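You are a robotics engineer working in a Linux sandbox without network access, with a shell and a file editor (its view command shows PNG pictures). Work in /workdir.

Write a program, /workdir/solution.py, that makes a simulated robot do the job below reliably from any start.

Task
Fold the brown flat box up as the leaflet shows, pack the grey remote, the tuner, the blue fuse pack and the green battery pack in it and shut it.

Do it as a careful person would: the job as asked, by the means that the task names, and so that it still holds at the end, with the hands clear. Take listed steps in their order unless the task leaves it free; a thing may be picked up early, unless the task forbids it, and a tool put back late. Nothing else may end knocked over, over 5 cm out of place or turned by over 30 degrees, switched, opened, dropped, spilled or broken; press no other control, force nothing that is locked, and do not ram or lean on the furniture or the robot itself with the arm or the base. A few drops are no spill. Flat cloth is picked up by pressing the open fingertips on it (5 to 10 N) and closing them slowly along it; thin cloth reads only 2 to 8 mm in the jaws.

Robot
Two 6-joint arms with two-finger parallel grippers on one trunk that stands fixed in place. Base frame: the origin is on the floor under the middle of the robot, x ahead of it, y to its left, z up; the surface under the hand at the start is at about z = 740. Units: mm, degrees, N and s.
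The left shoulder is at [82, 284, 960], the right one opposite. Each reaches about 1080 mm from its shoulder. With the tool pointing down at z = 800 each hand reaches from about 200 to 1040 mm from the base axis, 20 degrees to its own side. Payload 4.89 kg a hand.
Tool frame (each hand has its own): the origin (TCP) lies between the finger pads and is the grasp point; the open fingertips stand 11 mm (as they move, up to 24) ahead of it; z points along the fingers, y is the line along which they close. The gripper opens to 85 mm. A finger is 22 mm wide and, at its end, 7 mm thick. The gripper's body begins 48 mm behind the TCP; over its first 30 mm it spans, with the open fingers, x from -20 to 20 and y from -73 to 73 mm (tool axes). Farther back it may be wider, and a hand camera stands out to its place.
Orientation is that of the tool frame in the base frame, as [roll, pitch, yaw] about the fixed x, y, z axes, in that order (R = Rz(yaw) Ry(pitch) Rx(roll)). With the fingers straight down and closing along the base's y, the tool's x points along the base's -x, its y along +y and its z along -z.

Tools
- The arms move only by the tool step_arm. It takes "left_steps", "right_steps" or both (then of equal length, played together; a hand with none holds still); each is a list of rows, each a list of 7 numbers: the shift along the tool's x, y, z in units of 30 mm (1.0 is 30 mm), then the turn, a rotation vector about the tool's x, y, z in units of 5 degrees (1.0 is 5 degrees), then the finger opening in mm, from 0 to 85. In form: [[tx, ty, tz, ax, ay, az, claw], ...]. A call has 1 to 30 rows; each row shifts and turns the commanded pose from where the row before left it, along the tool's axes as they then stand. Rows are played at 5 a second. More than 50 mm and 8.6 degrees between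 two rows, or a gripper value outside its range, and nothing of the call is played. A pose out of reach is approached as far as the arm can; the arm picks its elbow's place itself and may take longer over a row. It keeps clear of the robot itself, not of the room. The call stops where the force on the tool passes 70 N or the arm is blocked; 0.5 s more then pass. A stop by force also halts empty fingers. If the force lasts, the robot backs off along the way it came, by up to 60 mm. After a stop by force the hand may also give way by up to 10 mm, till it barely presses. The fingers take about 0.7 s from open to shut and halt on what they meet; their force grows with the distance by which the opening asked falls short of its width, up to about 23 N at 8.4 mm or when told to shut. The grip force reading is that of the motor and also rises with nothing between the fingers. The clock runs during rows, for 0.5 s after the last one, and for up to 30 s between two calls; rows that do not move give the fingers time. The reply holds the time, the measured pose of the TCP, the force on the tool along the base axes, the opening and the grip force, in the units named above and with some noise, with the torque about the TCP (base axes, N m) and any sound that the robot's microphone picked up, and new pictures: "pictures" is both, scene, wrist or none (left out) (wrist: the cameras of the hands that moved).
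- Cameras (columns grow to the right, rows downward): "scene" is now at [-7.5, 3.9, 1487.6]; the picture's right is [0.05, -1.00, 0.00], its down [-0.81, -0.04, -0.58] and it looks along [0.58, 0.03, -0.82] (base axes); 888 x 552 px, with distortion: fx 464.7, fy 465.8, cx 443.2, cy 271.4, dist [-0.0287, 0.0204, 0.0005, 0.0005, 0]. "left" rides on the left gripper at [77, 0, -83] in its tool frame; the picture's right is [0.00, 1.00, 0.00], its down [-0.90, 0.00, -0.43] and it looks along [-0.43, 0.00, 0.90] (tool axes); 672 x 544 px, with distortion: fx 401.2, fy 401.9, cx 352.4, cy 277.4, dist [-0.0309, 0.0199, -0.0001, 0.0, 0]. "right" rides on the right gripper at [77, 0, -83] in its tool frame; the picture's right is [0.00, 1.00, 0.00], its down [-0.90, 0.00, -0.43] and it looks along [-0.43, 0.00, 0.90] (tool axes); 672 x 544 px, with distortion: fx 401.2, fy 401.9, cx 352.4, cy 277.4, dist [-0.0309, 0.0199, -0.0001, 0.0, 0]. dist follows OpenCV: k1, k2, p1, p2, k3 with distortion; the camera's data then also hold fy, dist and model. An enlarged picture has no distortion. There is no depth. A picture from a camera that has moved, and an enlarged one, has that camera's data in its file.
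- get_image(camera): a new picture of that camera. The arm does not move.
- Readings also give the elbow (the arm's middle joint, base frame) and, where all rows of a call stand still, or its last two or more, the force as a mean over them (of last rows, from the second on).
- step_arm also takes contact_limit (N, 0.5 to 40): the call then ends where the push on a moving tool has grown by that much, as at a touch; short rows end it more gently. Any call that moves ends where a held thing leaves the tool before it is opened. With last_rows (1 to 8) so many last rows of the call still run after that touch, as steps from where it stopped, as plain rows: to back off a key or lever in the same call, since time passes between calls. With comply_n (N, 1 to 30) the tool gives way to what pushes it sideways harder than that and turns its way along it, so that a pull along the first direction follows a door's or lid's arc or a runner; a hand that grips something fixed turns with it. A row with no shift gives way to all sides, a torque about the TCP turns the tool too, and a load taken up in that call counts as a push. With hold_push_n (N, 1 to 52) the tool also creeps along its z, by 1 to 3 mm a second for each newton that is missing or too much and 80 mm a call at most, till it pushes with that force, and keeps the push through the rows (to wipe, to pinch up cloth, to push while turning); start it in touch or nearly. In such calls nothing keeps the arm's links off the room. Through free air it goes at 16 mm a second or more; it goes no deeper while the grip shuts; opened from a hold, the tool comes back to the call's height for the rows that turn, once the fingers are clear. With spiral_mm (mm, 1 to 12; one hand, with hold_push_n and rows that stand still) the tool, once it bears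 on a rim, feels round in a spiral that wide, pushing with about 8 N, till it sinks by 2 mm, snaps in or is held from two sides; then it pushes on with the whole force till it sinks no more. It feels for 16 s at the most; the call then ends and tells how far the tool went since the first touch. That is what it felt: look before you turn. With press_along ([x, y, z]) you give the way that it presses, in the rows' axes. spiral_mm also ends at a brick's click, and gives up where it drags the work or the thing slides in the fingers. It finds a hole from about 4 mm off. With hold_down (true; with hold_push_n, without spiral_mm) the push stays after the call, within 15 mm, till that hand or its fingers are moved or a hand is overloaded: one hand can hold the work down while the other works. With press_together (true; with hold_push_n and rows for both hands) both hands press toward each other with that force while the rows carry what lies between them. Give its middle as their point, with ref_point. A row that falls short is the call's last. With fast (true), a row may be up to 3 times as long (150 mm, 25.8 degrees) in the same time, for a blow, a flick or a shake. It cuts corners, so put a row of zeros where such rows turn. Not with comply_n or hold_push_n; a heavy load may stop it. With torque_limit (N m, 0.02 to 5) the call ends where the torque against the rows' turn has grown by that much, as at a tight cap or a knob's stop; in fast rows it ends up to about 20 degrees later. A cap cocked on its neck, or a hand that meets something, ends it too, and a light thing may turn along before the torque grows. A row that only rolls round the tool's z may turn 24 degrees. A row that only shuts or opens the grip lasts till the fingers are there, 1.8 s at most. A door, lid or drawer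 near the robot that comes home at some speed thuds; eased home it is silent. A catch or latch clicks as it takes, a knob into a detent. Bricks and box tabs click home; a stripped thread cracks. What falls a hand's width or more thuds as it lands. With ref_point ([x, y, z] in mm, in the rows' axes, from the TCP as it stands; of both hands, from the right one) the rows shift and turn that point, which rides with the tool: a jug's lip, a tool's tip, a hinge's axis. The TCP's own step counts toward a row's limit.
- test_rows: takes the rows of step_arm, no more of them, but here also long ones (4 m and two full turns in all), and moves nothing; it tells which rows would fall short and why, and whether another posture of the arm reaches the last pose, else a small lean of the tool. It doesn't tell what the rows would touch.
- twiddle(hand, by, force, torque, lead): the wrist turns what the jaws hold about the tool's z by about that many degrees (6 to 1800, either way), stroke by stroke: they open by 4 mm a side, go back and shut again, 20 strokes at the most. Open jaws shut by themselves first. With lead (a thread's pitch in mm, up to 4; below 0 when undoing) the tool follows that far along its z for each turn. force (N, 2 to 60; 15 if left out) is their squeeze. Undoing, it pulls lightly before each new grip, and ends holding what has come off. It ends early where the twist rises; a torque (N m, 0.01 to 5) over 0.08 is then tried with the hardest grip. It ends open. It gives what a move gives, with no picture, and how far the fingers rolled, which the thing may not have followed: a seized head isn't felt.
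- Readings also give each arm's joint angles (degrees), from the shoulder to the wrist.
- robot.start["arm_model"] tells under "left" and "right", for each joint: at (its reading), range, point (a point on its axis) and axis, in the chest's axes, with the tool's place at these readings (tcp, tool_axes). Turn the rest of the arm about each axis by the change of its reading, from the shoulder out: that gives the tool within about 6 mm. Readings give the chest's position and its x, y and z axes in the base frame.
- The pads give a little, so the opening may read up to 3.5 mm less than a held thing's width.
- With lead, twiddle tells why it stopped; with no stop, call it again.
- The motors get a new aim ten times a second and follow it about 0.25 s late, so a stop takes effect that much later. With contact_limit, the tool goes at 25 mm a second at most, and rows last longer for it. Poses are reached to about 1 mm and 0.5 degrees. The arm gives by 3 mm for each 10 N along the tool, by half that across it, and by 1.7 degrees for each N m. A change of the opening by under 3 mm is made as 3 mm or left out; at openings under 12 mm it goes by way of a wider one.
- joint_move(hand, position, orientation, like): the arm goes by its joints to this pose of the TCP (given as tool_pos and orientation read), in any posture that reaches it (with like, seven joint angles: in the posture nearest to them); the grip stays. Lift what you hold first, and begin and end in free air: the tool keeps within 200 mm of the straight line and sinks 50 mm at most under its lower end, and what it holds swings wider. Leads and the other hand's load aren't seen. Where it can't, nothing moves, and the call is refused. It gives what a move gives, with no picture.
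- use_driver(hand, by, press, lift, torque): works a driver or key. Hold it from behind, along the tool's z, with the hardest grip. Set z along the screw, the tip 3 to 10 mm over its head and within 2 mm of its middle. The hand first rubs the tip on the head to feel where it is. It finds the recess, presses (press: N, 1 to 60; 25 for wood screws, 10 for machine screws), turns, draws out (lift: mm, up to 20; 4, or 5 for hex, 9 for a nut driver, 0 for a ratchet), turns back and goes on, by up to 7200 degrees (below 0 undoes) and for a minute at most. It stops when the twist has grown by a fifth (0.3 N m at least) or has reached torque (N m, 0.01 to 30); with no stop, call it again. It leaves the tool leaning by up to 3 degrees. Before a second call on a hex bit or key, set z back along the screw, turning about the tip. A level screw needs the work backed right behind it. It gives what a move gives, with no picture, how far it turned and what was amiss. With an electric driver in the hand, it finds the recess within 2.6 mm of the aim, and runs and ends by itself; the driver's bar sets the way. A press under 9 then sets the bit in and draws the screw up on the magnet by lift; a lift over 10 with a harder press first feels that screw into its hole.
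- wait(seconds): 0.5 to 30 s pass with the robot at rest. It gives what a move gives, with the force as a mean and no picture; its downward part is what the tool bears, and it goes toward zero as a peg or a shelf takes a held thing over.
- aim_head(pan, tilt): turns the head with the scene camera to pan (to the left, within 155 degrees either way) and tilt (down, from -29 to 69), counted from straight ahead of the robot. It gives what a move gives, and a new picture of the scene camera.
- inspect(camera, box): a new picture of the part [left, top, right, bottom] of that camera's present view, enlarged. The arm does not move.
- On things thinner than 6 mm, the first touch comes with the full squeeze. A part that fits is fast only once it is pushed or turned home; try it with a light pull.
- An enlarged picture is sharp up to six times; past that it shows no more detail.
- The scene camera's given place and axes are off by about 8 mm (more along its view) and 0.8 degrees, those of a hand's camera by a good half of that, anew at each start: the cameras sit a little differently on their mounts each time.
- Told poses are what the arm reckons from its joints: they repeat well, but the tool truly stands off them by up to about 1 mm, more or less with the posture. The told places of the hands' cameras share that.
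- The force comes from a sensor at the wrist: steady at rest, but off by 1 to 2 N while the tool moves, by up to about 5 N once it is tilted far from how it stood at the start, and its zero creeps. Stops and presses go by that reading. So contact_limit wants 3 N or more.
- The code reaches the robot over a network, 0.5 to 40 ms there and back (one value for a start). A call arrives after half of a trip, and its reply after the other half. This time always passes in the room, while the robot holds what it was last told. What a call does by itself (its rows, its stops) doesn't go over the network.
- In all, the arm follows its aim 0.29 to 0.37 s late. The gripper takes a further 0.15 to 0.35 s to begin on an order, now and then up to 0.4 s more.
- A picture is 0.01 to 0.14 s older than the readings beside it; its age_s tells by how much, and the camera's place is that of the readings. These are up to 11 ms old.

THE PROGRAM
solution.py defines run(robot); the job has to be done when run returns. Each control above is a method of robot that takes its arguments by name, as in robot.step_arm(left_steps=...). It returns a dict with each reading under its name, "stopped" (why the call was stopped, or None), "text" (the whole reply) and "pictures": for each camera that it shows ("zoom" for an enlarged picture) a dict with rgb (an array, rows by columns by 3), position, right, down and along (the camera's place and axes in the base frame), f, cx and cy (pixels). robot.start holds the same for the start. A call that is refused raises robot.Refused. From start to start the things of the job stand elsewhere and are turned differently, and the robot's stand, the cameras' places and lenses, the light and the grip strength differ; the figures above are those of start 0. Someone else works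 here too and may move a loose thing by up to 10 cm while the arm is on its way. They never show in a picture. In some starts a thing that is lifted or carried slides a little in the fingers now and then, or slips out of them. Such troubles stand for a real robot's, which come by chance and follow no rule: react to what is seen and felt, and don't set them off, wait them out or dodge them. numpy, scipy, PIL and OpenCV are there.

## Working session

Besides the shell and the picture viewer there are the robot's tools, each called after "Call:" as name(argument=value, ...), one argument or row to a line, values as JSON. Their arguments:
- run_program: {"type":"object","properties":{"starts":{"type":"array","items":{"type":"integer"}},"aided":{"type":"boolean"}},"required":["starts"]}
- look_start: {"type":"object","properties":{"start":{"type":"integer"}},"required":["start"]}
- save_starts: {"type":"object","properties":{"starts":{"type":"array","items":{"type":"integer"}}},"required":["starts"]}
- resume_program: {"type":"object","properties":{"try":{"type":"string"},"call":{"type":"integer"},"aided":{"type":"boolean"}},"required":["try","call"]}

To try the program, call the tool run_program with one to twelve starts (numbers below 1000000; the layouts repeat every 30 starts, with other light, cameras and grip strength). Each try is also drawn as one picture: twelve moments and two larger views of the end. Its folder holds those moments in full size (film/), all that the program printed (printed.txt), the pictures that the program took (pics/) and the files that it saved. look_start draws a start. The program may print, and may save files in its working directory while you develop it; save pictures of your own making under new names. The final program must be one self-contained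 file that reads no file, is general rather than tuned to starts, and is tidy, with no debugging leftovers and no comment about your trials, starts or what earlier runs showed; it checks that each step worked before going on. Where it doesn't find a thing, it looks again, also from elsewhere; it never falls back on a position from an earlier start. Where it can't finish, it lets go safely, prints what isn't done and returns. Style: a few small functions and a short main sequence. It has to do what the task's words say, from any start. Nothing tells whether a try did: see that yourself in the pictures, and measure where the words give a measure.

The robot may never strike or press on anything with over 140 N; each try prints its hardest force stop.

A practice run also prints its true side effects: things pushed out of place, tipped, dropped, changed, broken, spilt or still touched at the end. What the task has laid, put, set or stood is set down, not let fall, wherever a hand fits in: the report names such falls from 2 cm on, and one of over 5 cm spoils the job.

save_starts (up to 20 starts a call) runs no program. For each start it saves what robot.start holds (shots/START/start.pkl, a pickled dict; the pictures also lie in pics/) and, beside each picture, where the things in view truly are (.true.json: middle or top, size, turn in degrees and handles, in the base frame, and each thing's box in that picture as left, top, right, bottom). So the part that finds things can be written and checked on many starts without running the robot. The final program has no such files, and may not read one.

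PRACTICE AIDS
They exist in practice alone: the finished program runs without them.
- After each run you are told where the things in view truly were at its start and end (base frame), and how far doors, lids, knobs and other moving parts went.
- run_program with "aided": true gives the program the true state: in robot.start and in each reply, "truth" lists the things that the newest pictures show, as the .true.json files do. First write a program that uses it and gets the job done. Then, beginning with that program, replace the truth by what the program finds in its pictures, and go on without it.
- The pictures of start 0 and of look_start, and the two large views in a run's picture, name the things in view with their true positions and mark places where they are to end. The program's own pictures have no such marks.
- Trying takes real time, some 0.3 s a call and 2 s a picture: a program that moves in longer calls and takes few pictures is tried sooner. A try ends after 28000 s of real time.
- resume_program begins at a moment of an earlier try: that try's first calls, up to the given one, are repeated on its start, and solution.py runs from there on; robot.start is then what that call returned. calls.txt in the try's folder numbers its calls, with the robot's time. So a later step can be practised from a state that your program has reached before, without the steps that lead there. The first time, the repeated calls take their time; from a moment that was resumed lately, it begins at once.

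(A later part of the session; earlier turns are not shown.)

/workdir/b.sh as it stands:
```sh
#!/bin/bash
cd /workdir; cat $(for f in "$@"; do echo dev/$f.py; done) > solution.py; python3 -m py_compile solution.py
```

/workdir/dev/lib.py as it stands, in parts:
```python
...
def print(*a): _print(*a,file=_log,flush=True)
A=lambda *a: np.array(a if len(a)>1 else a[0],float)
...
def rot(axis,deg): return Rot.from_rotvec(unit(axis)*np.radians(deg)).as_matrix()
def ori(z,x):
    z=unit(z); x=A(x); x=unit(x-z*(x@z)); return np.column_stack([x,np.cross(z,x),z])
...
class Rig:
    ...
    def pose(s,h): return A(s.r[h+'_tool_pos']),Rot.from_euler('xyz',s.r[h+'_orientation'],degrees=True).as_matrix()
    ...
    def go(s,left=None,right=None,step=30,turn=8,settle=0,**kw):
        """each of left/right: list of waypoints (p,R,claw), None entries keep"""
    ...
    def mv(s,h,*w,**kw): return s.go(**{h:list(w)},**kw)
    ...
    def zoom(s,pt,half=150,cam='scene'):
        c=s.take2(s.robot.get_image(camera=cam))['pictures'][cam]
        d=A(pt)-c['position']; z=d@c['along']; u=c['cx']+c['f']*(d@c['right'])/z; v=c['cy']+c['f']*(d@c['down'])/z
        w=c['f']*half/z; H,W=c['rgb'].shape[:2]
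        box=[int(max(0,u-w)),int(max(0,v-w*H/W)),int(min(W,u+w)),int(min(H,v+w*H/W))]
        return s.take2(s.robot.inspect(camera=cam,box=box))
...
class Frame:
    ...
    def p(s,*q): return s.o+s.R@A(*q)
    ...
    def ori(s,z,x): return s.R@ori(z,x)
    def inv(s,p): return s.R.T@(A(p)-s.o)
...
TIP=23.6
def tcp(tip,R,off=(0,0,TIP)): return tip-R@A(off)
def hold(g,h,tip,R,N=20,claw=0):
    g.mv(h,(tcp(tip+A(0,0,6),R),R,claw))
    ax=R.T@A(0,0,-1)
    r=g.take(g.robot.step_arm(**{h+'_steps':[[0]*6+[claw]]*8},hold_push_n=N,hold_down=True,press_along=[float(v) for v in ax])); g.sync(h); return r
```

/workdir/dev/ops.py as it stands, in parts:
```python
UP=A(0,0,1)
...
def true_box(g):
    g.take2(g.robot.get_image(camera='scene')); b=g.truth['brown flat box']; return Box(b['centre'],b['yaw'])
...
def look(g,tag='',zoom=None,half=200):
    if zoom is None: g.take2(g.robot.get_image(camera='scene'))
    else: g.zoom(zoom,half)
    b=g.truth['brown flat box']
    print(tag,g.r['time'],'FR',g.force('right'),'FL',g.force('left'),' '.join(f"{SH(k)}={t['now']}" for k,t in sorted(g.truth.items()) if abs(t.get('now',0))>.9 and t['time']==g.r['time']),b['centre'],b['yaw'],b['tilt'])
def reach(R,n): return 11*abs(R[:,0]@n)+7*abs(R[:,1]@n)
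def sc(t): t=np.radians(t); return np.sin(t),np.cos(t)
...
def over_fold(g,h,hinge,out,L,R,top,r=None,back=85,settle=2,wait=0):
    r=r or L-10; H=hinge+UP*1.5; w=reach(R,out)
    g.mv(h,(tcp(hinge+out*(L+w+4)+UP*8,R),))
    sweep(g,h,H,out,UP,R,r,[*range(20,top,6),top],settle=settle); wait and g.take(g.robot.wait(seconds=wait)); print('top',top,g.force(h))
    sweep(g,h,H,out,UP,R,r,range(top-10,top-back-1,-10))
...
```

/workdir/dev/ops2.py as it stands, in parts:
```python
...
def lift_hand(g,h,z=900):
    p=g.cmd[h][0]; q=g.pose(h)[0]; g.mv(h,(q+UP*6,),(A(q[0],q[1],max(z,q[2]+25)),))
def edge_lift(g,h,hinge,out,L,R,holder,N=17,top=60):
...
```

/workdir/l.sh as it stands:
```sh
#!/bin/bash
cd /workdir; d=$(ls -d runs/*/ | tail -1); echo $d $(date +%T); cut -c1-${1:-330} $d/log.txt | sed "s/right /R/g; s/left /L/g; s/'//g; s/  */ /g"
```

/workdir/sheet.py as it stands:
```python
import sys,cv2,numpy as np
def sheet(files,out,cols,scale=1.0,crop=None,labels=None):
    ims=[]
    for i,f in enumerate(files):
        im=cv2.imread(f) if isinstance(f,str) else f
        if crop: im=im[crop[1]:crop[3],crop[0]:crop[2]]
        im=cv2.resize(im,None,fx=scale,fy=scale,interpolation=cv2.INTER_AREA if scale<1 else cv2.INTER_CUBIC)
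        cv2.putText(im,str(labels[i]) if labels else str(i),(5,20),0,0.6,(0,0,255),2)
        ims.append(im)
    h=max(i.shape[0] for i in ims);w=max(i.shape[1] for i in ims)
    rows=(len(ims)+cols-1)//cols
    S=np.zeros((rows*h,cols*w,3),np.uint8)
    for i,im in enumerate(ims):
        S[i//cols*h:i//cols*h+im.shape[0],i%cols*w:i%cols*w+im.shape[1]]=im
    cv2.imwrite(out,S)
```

Call:
resume_program(
  try="023_start0",
  call=130,
  aided=true,
)

```text
start 0: the program ran to its end; ended at 223 s after 18 calls; force stops 0; side effects: none; picture: runs/024_start0/film.png
truly, at the start (base frame, mm): brown flat box middle [499.0, -30.0, 741.0], turned 4.0 degrees; grey remote middle [445.0, -311.0, 749.0], turned -52.0 degrees; brown flat box inside top [499.0, -28.0, 743.0], turned 4.0 degrees; tuner middle [598.0, -258.0, 748.0], turned -133.0 degrees; blue fuse pack middle [585.0, 486.0, 751.0], turned -156.0 degrees; green battery pack middle [593.0, 410.0, 749.0], turned -44.0 degrees; brown flat box wall top middle [509.0, -168.0, 741.0], turned to -0.0 degrees (shut 90.0, open 0.0); brown flat box inner wall middle [511.0, -194.0, 741.0], turned to -0.0 degrees (shut 90.0, open 0.0); brown flat box front wall middle [507.0, -140.0, 741.0], turned to -0.0 degrees (shut 90.0, open 0.0); brown flat box right front ear middle [632.0, -133.0, 741.0], turned to -0.0 degrees (shut 90.0, open 0.0); brown flat box left front ear middle [382.0, -151.0, 741.0], turned to -0.0 degrees (shut 90.0, open 0.0); brown flat box right side middle [624.0, -20.0, 741.0], turned to 0.0 degrees (shut 90.0, open 0.0); brown flat box right lid wing middle [598.0, 198.0, 741.0], turned to 0.0 degrees (shut 90.0, open 0.0); brown flat box lid flap middle [475.0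, 287.0, 741.0], turned to 0.0 degrees (shut 90.0, open 0.0); brown flat box left side middle [373.0, -39.0, 741.0], turned to 0.0 degrees (shut 90.0, open 0.0); brown flat box back wall middle [491.0, 81.0, 741.0], turned to -0.0 degrees (shut 90.0, open 0.0)
truly, at the end (base frame, mm): brown flat box middle [502.0, -36.0, 742.0], turned 3.0 degrees; grey remote middle [445.0, -311.0, 749.0], turned -52.0 degrees; brown flat box inside top [502.0, -35.0, 743.0], turned 3.0 degrees; tuner middle [598.0, -258.0, 748.0], turned -133.0 degrees; brown flat box inner wall middle [507.0, -129.0, 792.0], turned to 74.5 degrees (shut 90.0, open 0.0); brown flat box right front ear middle [580.0, -118.0, 767.0], turned to 85.1 degrees (shut 90.0, open 0.0); brown flat box wall top middle [509.0, -152.0, 783.0], turned to 39.9 degrees (shut 90.0, open 0.0); brown flat box left front ear middle [434.0, -126.0, 766.0], turned to 86.0 degrees (shut 90.0, open 0.0); brown flat box front wall middle [508.0, -138.0, 761.0], turned to 51.8 degrees (shut 90.0, open 0.0); brown flat box right side middle [604.0, -30.0, 766.0], turned to 87.1 degrees (shut 90.0, open 0.0); brown flat box left side middle [400.0, -42.0, 766.0], turned to 88.3 degrees (shut 90.0, open 0.0); brown flat box right back ear middle [573.0, 57.0, 767.0], turned to 77.0 degrees (shut 90.0, open 0.0); brown flat box left back ear middle [421.0, 49.0, 766.0], turned to 76.0 degrees (shut 90.0, open 0.0); brown flat box back wall middle [495.0, 74.0, 741.0], turned to -0.0 degrees (shut 90.0, open 0.0); leaflet middle [818.0, 3.0, 873.0], turned -85.0 degrees; brown flat box lid middle [489.0, 180.0, 741.0], turned to 0.0 degrees (shut 90.0, open 0.0)
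truly, parts that move: brown flat box wall top turns from 90 (shut) to 0 (open) degrees: -0 at the start, -0 to 71.1 on the way, 39.9 at the end; brown flat box inner wall turns from 90 (shut) to 0 (open) degrees: -0 at the start, -0 to 125.4 on the way, 74.5 at the end; brown flat box front wall turns from 90 (shut) to 0 (open) degrees: -0 at the start, -0 to 92.5 on the way, 51.8 at the end; brown flat box right front ear turns from 90 (shut) to 0 (open) degrees: -0 at the start, -0 to 103.2 on the way, 85.1 at the end; brown flat box left front ear turns from 90 (shut) to 0 (open) degrees: -0 at the start, -0 to 105.9 on the way, 86 at the end; brown flat box right side turns from 90 (shut) to 0 (open) degrees: 0 at the start, 0 to 88.3 on the way, 87.1 at the end; brown flat box right lid wing turns from 90 (shut) to 0 (open) degrees: 0 at the start, 0 to 0 on the way, 0 at the end; brown flat box lid flap turns from 90 (shut) to 0 (open) degrees: 0 at the start, 0 to 0 on the way, 0 at the end
```

```bash
cd /workdir; ./l.sh 330 | sed 's/.baea=[0-9.]* //g'; python3 -c "
from sheet import sheet; import glob
f=sorted(glob.glob('runs/024*/pics/*zoom.png'))[-3:]; print(f); sheet(f,'pics/a.png',2,0.7)"
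```

```text
runs/024_start0/ 20:03:51
press 3 gap=13.1 z=50.5 212.9 FR [ 2. -6.4 5.7] FL [-10.4 8.9 39.9] frwa=89.4 inwa=103.2 Lfrea=89.6 Lsi=88.3 Rfrea=89.6 Rsi=88.3 wato=70.9 [500.0, -36.0, 742.0] 4.0 0
press 3 gap=13.7 z=50.1 214.0 FR [ 1.4 -4. 6.5] FL [-11.3 9.6 45.8] frwa=89.4 inwa=103.0 Lfrea=89.6 Lsi=88.3 Rfrea=89.6 Rsi=88.3 wato=71.0 [500.0, -36.0, 742.0] 4.0 0
press 2 gap=13.7 z=50.0 215.1 FR [ 2.5 -6.4 6.6] FL [-12.4 9.1 50.2] frwa=89.3 inwa=102.9 Lfrea=89.6 Lsi=88.3 Rfrea=89.6 Rsi=88.3 wato=71.1 [500.0, -36.0, 742.0] 4.0 0
shut gap=13.1 216.8 FR [ 4.9 -4.3 6.8] FL [-11.7 9. 50. ] frwa=89.4 inwa=103.3 Lfrea=89.6 Lsi=88.3 Rfrea=89.6 Rsi=88.3 wato=70.9 [501.0, -36.0, 742.0] 4.0 0
opened 219.8 FR [0.8 0.4 0.8] FL [-9.3 4.9 48.7] bawa=-1.4 frwa=89.4 inwa=103.5 Lfrea=89.6 Lsi=88.3 Rfrea=89.6 Rsi=88.3 wato=70.8 [502.0, -36.0, 743.0] 3.0 1
free 221.2 FR [0.5 0.7 0.3] FL [-0.2 0.1 0. ] frwa=52.3 inwa=74.5 Lfrea=86.0 Lsi=88.3 Rfrea=85.2 Rsi=87.1 wato=39.9 [502.0, -37.0, 741.0] 3.0 0
rolled 222.9 FR [0.6 0.5 0.4] FL [-0.3 0. -0.2] frwa=51.8 inwa=74.5 Lfrea=86.0 Lsi=88.3 Rfrea=85.1 Rsi=87.1 wato=39.9 [502.0, -36.0, 742.0] 3.0 0
['runs/024_start0/pics/171_zoom.png', 'runs/024_start0/pics/176_zoom.png', 'runs/024_start0/pics/179_zoom.png']
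```

View /workdir/pics/a.png

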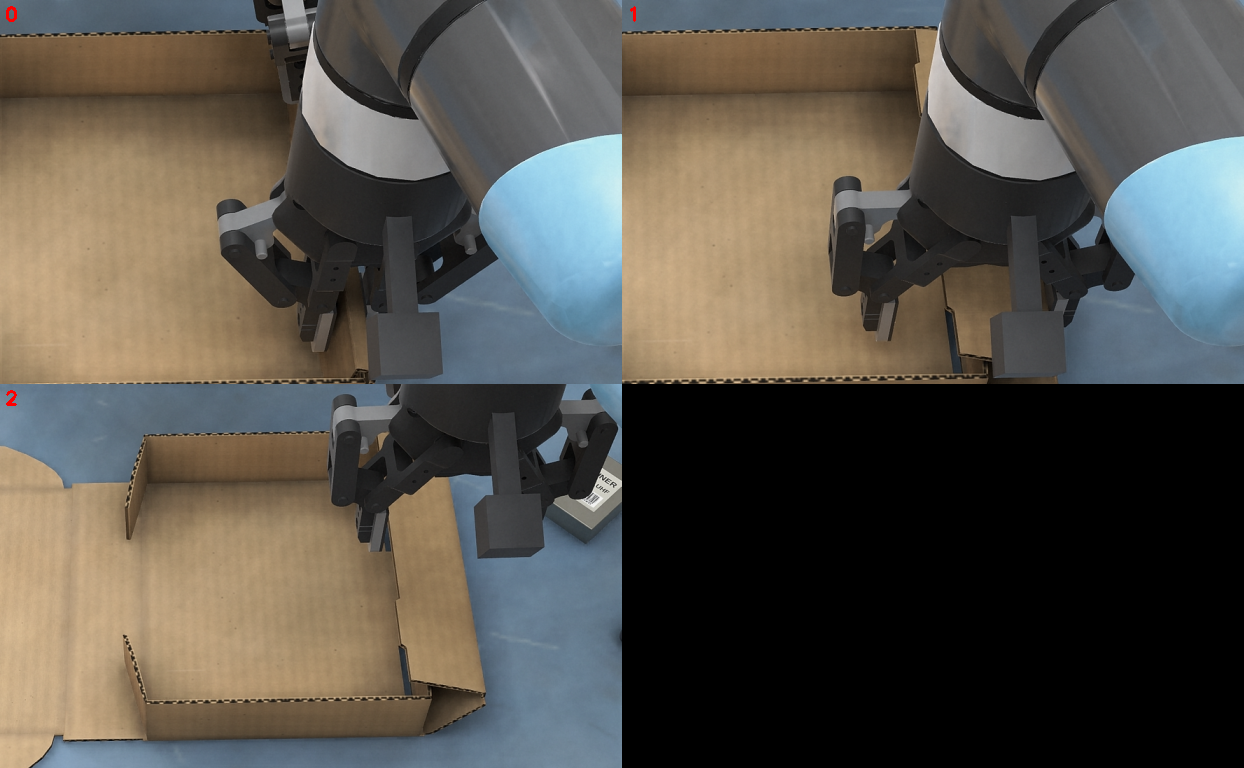

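```bash
cd /workdir; cat > dev/e7.py <<'EOF'
def run(robot):
    g=Rig(robot); B=true_box(g); F,L=B.F,B.L
    g.cmd[L]=(g.pose(L)[0]-A(1,2,14),g.cmd[L][1],0); g.cmd[F]=(g.pose(F)[0]-A(1,-1.5,2),g.cmd[F][1],12)
    g.mv(F,(None,None,0),settle=2)
    for d in (-4,-3,-3,-3,4,4,4,4):
        g.go(**{L:(g.cmd[L][0]-UP*d,)},step=4,settle=1); look(g,f'press {d} gap={g.r[F+"_finger_gap"]} z={B.inv(g.pose(L)[0])[2]-TIP:.1f}')
    g.mv(F,(None,None,70),settle=2); look(g,'opened'); lift_hand(g,L); look(g,'free'); lift_hand(g,F); look(g,'rolled',B.p(0,-30,20))
EOF
./b.sh lib ops ops2 e7
```

```text
(no output)
```

Call:
resume_program(
  try="023_start0",
  call=130,
  aided=true,
)

```text
start 0: the program ran to its end; ended at 228 s after 25 calls; force stops 0; side effects: none; picture: runs/025_start0/film.png
truly, at the start (base frame, mm): brown flat box middle [499.0, -30.0, 741.0], turned 4.0 degrees; grey remote middle [445.0, -311.0, 749.0], turned -52.0 degrees; brown flat box inside top [499.0, -28.0, 743.0], turned 4.0 degrees; tuner middle [598.0, -258.0, 748.0], turned -133.0 degrees; blue fuse pack middle [585.0, 486.0, 751.0], turned -156.0 degrees; green battery pack middle [593.0, 410.0, 749.0], turned -44.0 degrees; brown flat box wall top middle [509.0, -168.0, 741.0], turned to -0.0 degrees (shut 90.0, open 0.0); brown flat box inner wall middle [511.0, -194.0, 741.0], turned to -0.0 degrees (shut 90.0, open 0.0); brown flat box front wall middle [507.0, -140.0, 741.0], turned to -0.0 degrees (shut 90.0, open 0.0); brown flat box right front ear middle [632.0, -133.0, 741.0], turned to -0.0 degrees (shut 90.0, open 0.0); brown flat box left front ear middle [382.0, -151.0, 741.0], turned to -0.0 degrees (shut 90.0, open 0.0); brown flat box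 right side middle [624.0, -20.0, 741.0], turned to 0.0 degrees (shut 90.0, open 0.0); brown flat box right lid wing middle [598.0, 198.0, 741.0], turned to 0.0 degrees (shut 90.0, open 0.0); brown flat box lid flap middle [475.0, 287.0, 741.0], turned to 0.0 degrees (shut 90.0, open 0.0); brown flat box left side middle [373.0, -39.0, 741.0], turned to 0.0 degrees (shut 90.0, open 0.0); brown flat box back wall middle [491.0, 81.0, 741.0], turned to -0.0 degrees (shut 90.0, open 0.0)
truly, at the end (base frame, mm): brown flat box middle [503.0, -35.0, 742.0], turned 3.0 degrees; grey remote middle [445.0, -311.0, 749.0], turned -52.0 degrees; brown flat box inside top [503.0, -34.0, 743.0], turned 3.0 degrees; tuner middle [598.0, -258.0, 748.0], turned -133.0 degrees; brown flat box wall top middle [506.0, -119.0, 790.0], turned to 89.4 degrees (shut 90.0, open 0.0); brown flat box right front ear middle [579.0, -115.0, 766.0], turned to 89.6 degrees (shut 90.0, open 0.0); brown flat box left front ear middle [434.0, -122.0, 766.0], turned to 89.6 degrees (shut 90.0, open 0.0); brown flat box inner wall middle [506.0, -115.0, 766.0], turned to 89.7 degrees (shut 90.0, open 0.0); brown flat box front wall middle [507.0, -122.0, 766.0], turned to 89.4 degrees (shut 90.0, open 0.0); brown flat box right side middle [604.0, -31.0, 766.0], turned to 89.3 degrees (shut 90.0, open 0.0); brown flat box left side middle [401.0, -40.0, 766.0], turned to 89.3 degrees (shut 90.0, open 0.0); brown flat box right back ear middle [574.0, 57.0, 766.0], turned to 77.0 degrees (shut 90.0, open 0.0); brown flat box left back ear middle [423.0, 51.0, 766.0], turned to 76.0 degrees (shut 90.0, open 0.0); brown flat box back wall middle [498.0, 75.0, 742.0], turned to -0.1 degrees (shut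 90.0, open 0.0); leaflet middle [818.0, 3.0, 873.0], turned -85.0 degrees; brown flat box right lid wing middle [608.0, 189.0, 742.0], turned to 0.0 degrees (shut 90.0, open 0.0)
truly, parts that move: brown flat box wall top turns from 90 (shut) to 0 (open) degrees: -0 at the start, -0 to 90.8 on the way, 89.4 at the end; brown flat box inner wall turns from 90 (shut) to 0 (open) degrees: -0 at the start, -0 to 109.5 on the way, 89.7 at the end; brown flat box front wall turns from 90 (shut) to 0 (open) degrees: -0 at the start, -0 to 89.9 on the way, 89.4 at the end; brown flat box right front ear turns from 90 (shut) to 0 (open) degrees: -0 at the start, -0 to 89.6 on the way, 89.6 at the end; brown flat box left front ear turns from 90 (shut) to 0 (open) degrees: -0 at the start, -0 to 89.6 on the way, 89.6 at the end; brown flat box right side turns from 90 (shut) to 0 (open) degrees: 0 at the start, 0 to 89.3 on the way, 89.3 at the end; brown flat box right lid wing turns from 90 (shut) to 0 (open) degrees: 0 at the start, 0 to 0 on the way, 0 at the end; brown flat box lid flap turns from 90 (shut) to 0 (open) degrees: 0 at the start, 0 to 0 on the way, 0 at the end
```

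```bash
cd /workdir; ./l.sh 330 | sed 's/.baea=[0-9.]* //g;s/.frea=[0-9.]* //g'
```

```text
runs/025_start0/ 20:08:33
press -4 gap=9.5 z=50.7 214.6 FR [ 3. -4.5 3.4] FL [-6.4 6.7 25.4] frwa=89.9 inwa=109.4 Lsi=88.4 Rsi=88.4 wato=70.8 [501.0, -34.0, 742.0] 3.0 0
press -3 gap=9.5 z=50.8 215.8 FR [ 4.7 -2.4 0.6] FL [-5.2 5.5 19.3] frwa=89.9 inwa=109.2 Lsi=88.4 Rsi=88.4 wato=70.9 [501.0, -34.0, 742.0] 3.0 0
press -3 gap=9.5 z=50.9 216.9 FR [ 4.5 -2.4 3.4] FL [-3.6 4.4 12.5] frwa=89.9 inwa=109.2 Lsi=88.4 Rsi=88.4 wato=71.0 [501.0, -34.0, 742.0] 3.0 0
press -3 gap=9.5 z=51.2 218.0 FR [ 3.5 -2.4 3.6] FL [-2.3 3.7 6. ] frwa=89.9 inwa=109.2 Lsi=88.4 Rsi=88.4 wato=70.9 [501.0, -34.0, 742.0] 3.0 0
press 4 gap=9.5 z=50.9 219.1 FR [ 4.2 -2.5 1.8] FL [-3.9 4.5 14.3] frwa=89.9 inwa=109.2 Lsi=88.4 Rsi=88.4 wato=70.9 [501.0, -34.0, 742.0] 3.0 0
press 4 gap=9.5 z=50.7 220.2 FR [ 4.4 -2.6 0.7] FL [-6.3 5.6 22.6] frwa=89.9 inwa=108.8 Lsi=88.4 Rsi=88.4 wato=71.3 [501.0, -35.0, 742.0] 3.0 0
press 4 gap=9.5 z=50.4 221.2 FR [ 3.3 -3.3 3.3] FL [-7.9 7.2 31.1] frwa=89.9 inwa=108.0 Lsi=88.4 Rsi=88.4 wato=72.2 [502.0, -35.0, 742.0] 3.0 0
press 4 gap=9.5 z=49.8 222.3 FR [ 4.7 -4.1 1.7] FL [-10.3 8.6 39.7] frwa=89.8 inwa=107.0 Lsi=88.5 Rsi=88.5 wato=73.3 [502.0, -35.0, 742.0] 3.0 0
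HEARD 224.8 [heard: click, click]
opened 224.8 FR [0. 0.3 0.5] FL [-7.6 5. 35.1] bawa=-1.7 frwa=89.4 inwa=89.7 Lsi=89.2 Rsi=89.2 wato=90.8 [502.0, -35.0, 744.0] 3.0 1
free 226.3 FR [0.3 0.5 0.4] FL [-0.5 -0.1 -0.1] frwa=89.4 inwa=89.7 Lsi=89.3 Rsi=89.3 wato=89.4 [503.0, -35.0, 742.0] 3.0 0
rolled 228.0 FR [-0.1 -0.1 0.4] FL [-0.5 0. -0.1] frwa=89.4 inwa=89.7 Lsi=89.3 Rsi=89.3 wato=89.4 [503.0, -35.0, 742.0] 3.0 0
```

```bash
cd /workdir; tail -4 runs/025_start0/calls.txt | tr '\n' ';'
cat > dev/ops3.py <<'EOF'
def crease_lid(g,B):
    F,L=B.F,B.L
    RH=B.ori([0,0.45,-1],[0,-1,0]); RV=B.ori([0,0,-1],[-1,0,0]); RY=B.ori([0,0,-1],[0,1,0])
    g.mv(L,(tcp(B.p(60,260,120),RV),RV,0)); g.mv(F,(tcp(B.p(0,175,110),RH),RH,0))
    hold(g,B,F,0,180,RH)
    for sx in (1,-1):
        H=B.p(sx*97,250,0); o=B.d(sx,0,0)
        edge_lift(g,L,H,o,40.5,RV,F); over_fold(g,L,H,o,40.5,RV,168,wait=2,back=90); lift_hand(g,L,850); look(g,'wing')
    H=B.p(0,297.6,0); o=B.d(0,1,0)
    edge_lift(g,L,H,o,39.2,RY,F); over_fold(g,L,H,o,39.2,RY,172,wait=3,back=90); lift_hand(g,L,850); look(g,'flap',B.p(0,220,20))
    lift_hand(g,F,870)
def lid_point(B,R,t,u,s):
    """tcp with the fingertip on the lid's outer face, s from the lid hinge; back wall at t, lid hinge at u"""
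    s1,k1=sc(t); s2,k2=sc(t+u); n=B.d(0,s2,-k2)
    return tcp(B.p(0,86.5+48*k1+s*k2,1.5+48*s1+s*s2)+n*(1.5+reach(R,n)),R)
def back_up(g,B):
    F,L=B.F,B.L
    RH=B.ori([0,0.45,-1],[0,-1,0]); RV=B.ori([0,0,-1],[-1,0,0]); RL=B.ori([0,-0.7,-1],[0,1,0])
    g.mv(F,(tcp(B.p(0,-10,110),RH),RH,0)); hold(g,B,F,0,-10,RH,30)
    p=B.p(0,296,30); g.mv(L,(p+UP*60,RV,40),(p,)); g.mv(L,(None,None,0),settle=1)
    H=B.p(0,86.5,1.5); ax=np.cross(B.d(0,1,0),UP)
    g.mv(L,*[(H+rot(ax,t)@(p-H),rot(ax,t*.5)@RV) for t in range(5,41,5)],settle=3); look(g,'pulled')
    g.mv(L,*[(H+rot(ax,t)@(p-H),rot(ax,t*.5)@RV) for t in range(35,14,-5)]); g.mv(L,(None,None,45),settle=1); lift_hand(g,L,900); look(g,'lid rest')
EOF
cat > dev/e7.py <<'EOF'
def run(robot):
    g=Rig(robot); B=true_box(g); F,L=B.F,B.L
    crease_lid(g,B); B=true_box(g); back_up(g,B)
EOF
./b.sh lib ops ops2 ops3 e7
```

```text
152 226.3 s get_image;153 228.0 s step_arm;154 228.0 s get_image;155 228.0 s inspect;
```

Call:
resume_program(
  try="025_start0",
  call=153,
  aided=true,
)

```text
start 0: the program ran to its end; ended at 353 s after 67 calls; force stops 0; side effects: flat box is still touched; picture: runs/026_start0/film.png
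truly, at the start (base frame, mm): brown flat box middle [499.0, -30.0, 741.0], turned 4.0 degrees; grey remote middle [445.0, -311.0, 749.0], turned -52.0 degrees; brown flat box inside top [499.0, -28.0, 743.0], turned 4.0 degrees; tuner middle [598.0, -258.0, 748.0], turned -133.0 degrees; blue fuse pack middle [585.0, 486.0, 751.0], turned -156.0 degrees; green battery pack middle [593.0, 410.0, 749.0], turned -44.0 degrees; brown flat box wall top middle [509.0, -168.0, 741.0], turned to -0.0 degrees (shut 90.0, open 0.0); brown flat box inner wall middle [511.0, -194.0, 741.0], turned to -0.0 degrees (shut 90.0, open 0.0); brown flat box front wall middle [507.0, -140.0, 741.0], turned to -0.0 degrees (shut 90.0, open 0.0); brown flat box right front ear middle [632.0, -133.0, 741.0], turned to -0.0 degrees (shut 90.0, open 0.0); brown flat box left front ear middle [382.0, -151.0, 741.0], turned to -0.0 degrees (shut 90.0, open 0.0); brown flat box right side middle [624.0, -20.0, 741.0], turned to 0.0 degrees (shut 90.0, open 0.0); brown flat box right lid wing middle [598.0, 198.0, 741.0], turned to 0.0 degrees (shut 90.0, open 0.0); brown flat box lid flap middle [475.0, 287.0, 741.0], turned to 0.0 degrees (shut 90.0, open 0.0); brown flat box left side middle [373.0, -39.0, 741.0], turned to 0.0 degrees (shut 90.0, open 0.0); brown flat box back wall middle [491.0, 81.0, 741.0], turned to -0.0 degrees (shut 90.0, open 0.0)
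truly, at the end (base frame, mm): brown flat box middle [502.0, -36.0, 741.0], turned 3.0 degrees; grey remote middle [445.0, -311.0, 749.0], turned -52.0 degrees; brown flat box inside top [502.0, -35.0, 743.0], turned 3.0 degrees; blue fuse pack middle [585.0, 486.0, 751.0], turned -156.0 degrees; green battery pack middle [593.0, 410.0, 749.0], turned -44.0 degrees; brown flat box inner wall middle [506.0, -116.0, 766.0], turned to 89.8 degrees (shut 90.0, open 0.0); brown flat box front wall middle [506.0, -123.0, 766.0], turned to 89.4 degrees (shut 90.0, open 0.0); brown flat box wall top middle [506.0, -120.0, 790.0], turned to 89.3 degrees (shut 90.0, open 0.0); brown flat box right front ear middle [578.0, -117.0, 766.0], turned to 89.6 degrees (shut 90.0, open 0.0); brown flat box lid flap middle [489.0, 254.0, 804.0], turned to 79.4 degrees (shut 90.0, open 0.0); brown flat box left side middle [401.0, -41.0, 766.0], turned to 89.2 degrees (shut 90.0, open 0.0); brown flat box right side middle [604.0, -32.0, 766.0], turned to 89.2 degrees (shut 90.0, open 0.0); brown flat box right back ear middle [574.0, 56.0, 766.0], turned to 77.0 degrees (shut 90.0, open 0.0); brown flat box left back ear middle [423.0, 50.0, 766.0], turned to 76.0 degrees (shut 90.0, open 0.0); brown flat box back wall middle [497.0, 74.0, 741.0], turned to -0.0 degrees (shut 90.0, open 0.0); brown flat box lid middle [493.0, 177.0, 763.0], turned to 15.2 degrees (shut 90.0, open 0.0)
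truly, parts that move: brown flat box wall top turns from 90 (shut) to 0 (open) degrees: -0 at the start, -0 to 90.8 on the way, 89.3 at the end; brown flat box inner wall turns from 90 (shut) to 0 (open) degrees: -0 at the start, -0 to 109.5 on the way, 89.8 at the end; brown flat box front wall turns from 90 (shut) to 0 (open) degrees: -0 at the start, -0 to 89.9 on the way, 89.4 at the end; brown flat box right front ear turns from 90 (shut) to 0 (open) degrees: -0 at the start, -0 to 89.6 on the way, 89.6 at the end; brown flat box left front ear turns from 90 (shut) to 0 (open) degrees: -0 at the start, -0 to 89.6 on the way, 89.6 at the end; brown flat box right side turns from 90 (shut) to 0 (open) degrees: 0 at the start, 0 to 89.3 on the way, 89.2 at the end; brown flat box right lid wing turns from 90 (shut) to 0 (open) degrees: 0 at the start, 0 to 166.4 on the way, 94 at the end; brown flat box lid flap turns from 90 (shut) to 0 (open) degrees: 0 at the start, 0 to 171.2 on the way, 79.4 at the end
```

```bash
cd /workdir; ./l.sh 330 | sed 's/.frea=[0-9.]* //g;s/frwa=[0-9.]* //g;s/inwa=[0-9.]* //g;s/wato=[0-9.]* //g'; python3 -c "
from sheet import sheet; import glob
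f=sorted(glob.glob('runs/026*/pics/*zoom.png'))[-1:]+sorted(glob.glob('runs/026*/pics/*scene.png'))[-1:]; print(f); sheet(f,'pics/a.png',2,0.8)"
```

```text
runs/026_start0/ 20:13:27
press R[-2.2 -1.2 47.9] e [ 3.4 0.4 21.3]
press R[-7.1 -1.6 49. ] e [ 1.6 0.7 21.1]
card top 742.9 [-1.4 0.9 10.2]
off -0.2 [-0.8 -0.1 0.9]
edge 0.1 z 0.7 f [17.7 0.3 1.2] c 5.8 holder [-8.5 0.7 49.5]
lifted [6.7 0.3 4.1]
top 168 [2.2 1.1 3.8]
wing 270.8 FR [-7.7 1.3 48.9] FL [-0.6 0.1 0.1] Lbaea=76.0 Lsi=89.3 Rbaea=77.0 Rliwi=94.1 Rsi=89.3 [503.0, -35.0, 742.0] 3.0 0
press R[ 6. 0.7 46.2] e [ 6.4 0.6 22.2]
card top 742.8 [-4.8 1.2 14.7]
off -0.9 [-0.6 0.4 0.9]
edge 0.7 z -0.1 f [-16. -1. 4.4] c 5.0 holder [ 6.4 0.7 45.4]
lifted [-1.3 -0.1 0.3]
top 168 [-0.8 0.3 0.8]
wing 300.4 FR [ 6.2 0.3 45.6] FL [-0.6 0. 0. ] Lbaea=76.0 Lsi=89.3 Rbaea=77.0 Rliwi=94.0 Rsi=89.2 [503.0, -35.0, 742.0] 3.0 0
press R[ 2.7 -6.7 49.2] e [ 5.3 -1.2 22.8]
card top 743.0 [-5.1 1.1 14. ]
off -1.3 [-0.4 0.2 0.8]
edge 0.1 z 0.5 f [-4.5 17. 2.2] c 4.2 holder [ 3.1 -6.7 49.3]
lifted [-6.8 13.6 13.1]
top 172 [0. 2.2 3.5]
flap 330.9 FR [ 3. -6. 48.7] FL [-0.8 0.3 0.1] Lbaea=76.0 Lsi=89.2 lifl=99.0 Rbaea=77.0 Rliwi=94.0 Rsi=89.2 [503.0, -35.0, 742.0] 3.0 0
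press R[-2.4 0.8 27.4] e [ 1.7 -0.8 10.6]
pulled 346.8 FR [-2. -0.9 27.4] FL [-0.3 4. 2.2] Lsi=89.2 li=42.5 lifl=60.8 Rliwi=94.0 Rsi=89.2 [502.0, -36.0, 741.0] 3.0 0
lid rest 352.9 FR [-1.8 -1.2 27.3] FL [-0.8 0.1 -0.2] Lbaea=76.0 Lsi=89.2 lifl=79.4 Rbaea=77.0 Rsi=89.2 [502.0, -36.0, 741.0] 3.0 0
['runs/026_start0/pics/245_zoom.png', 'runs/026_start0/pics/259_scene.png']
```

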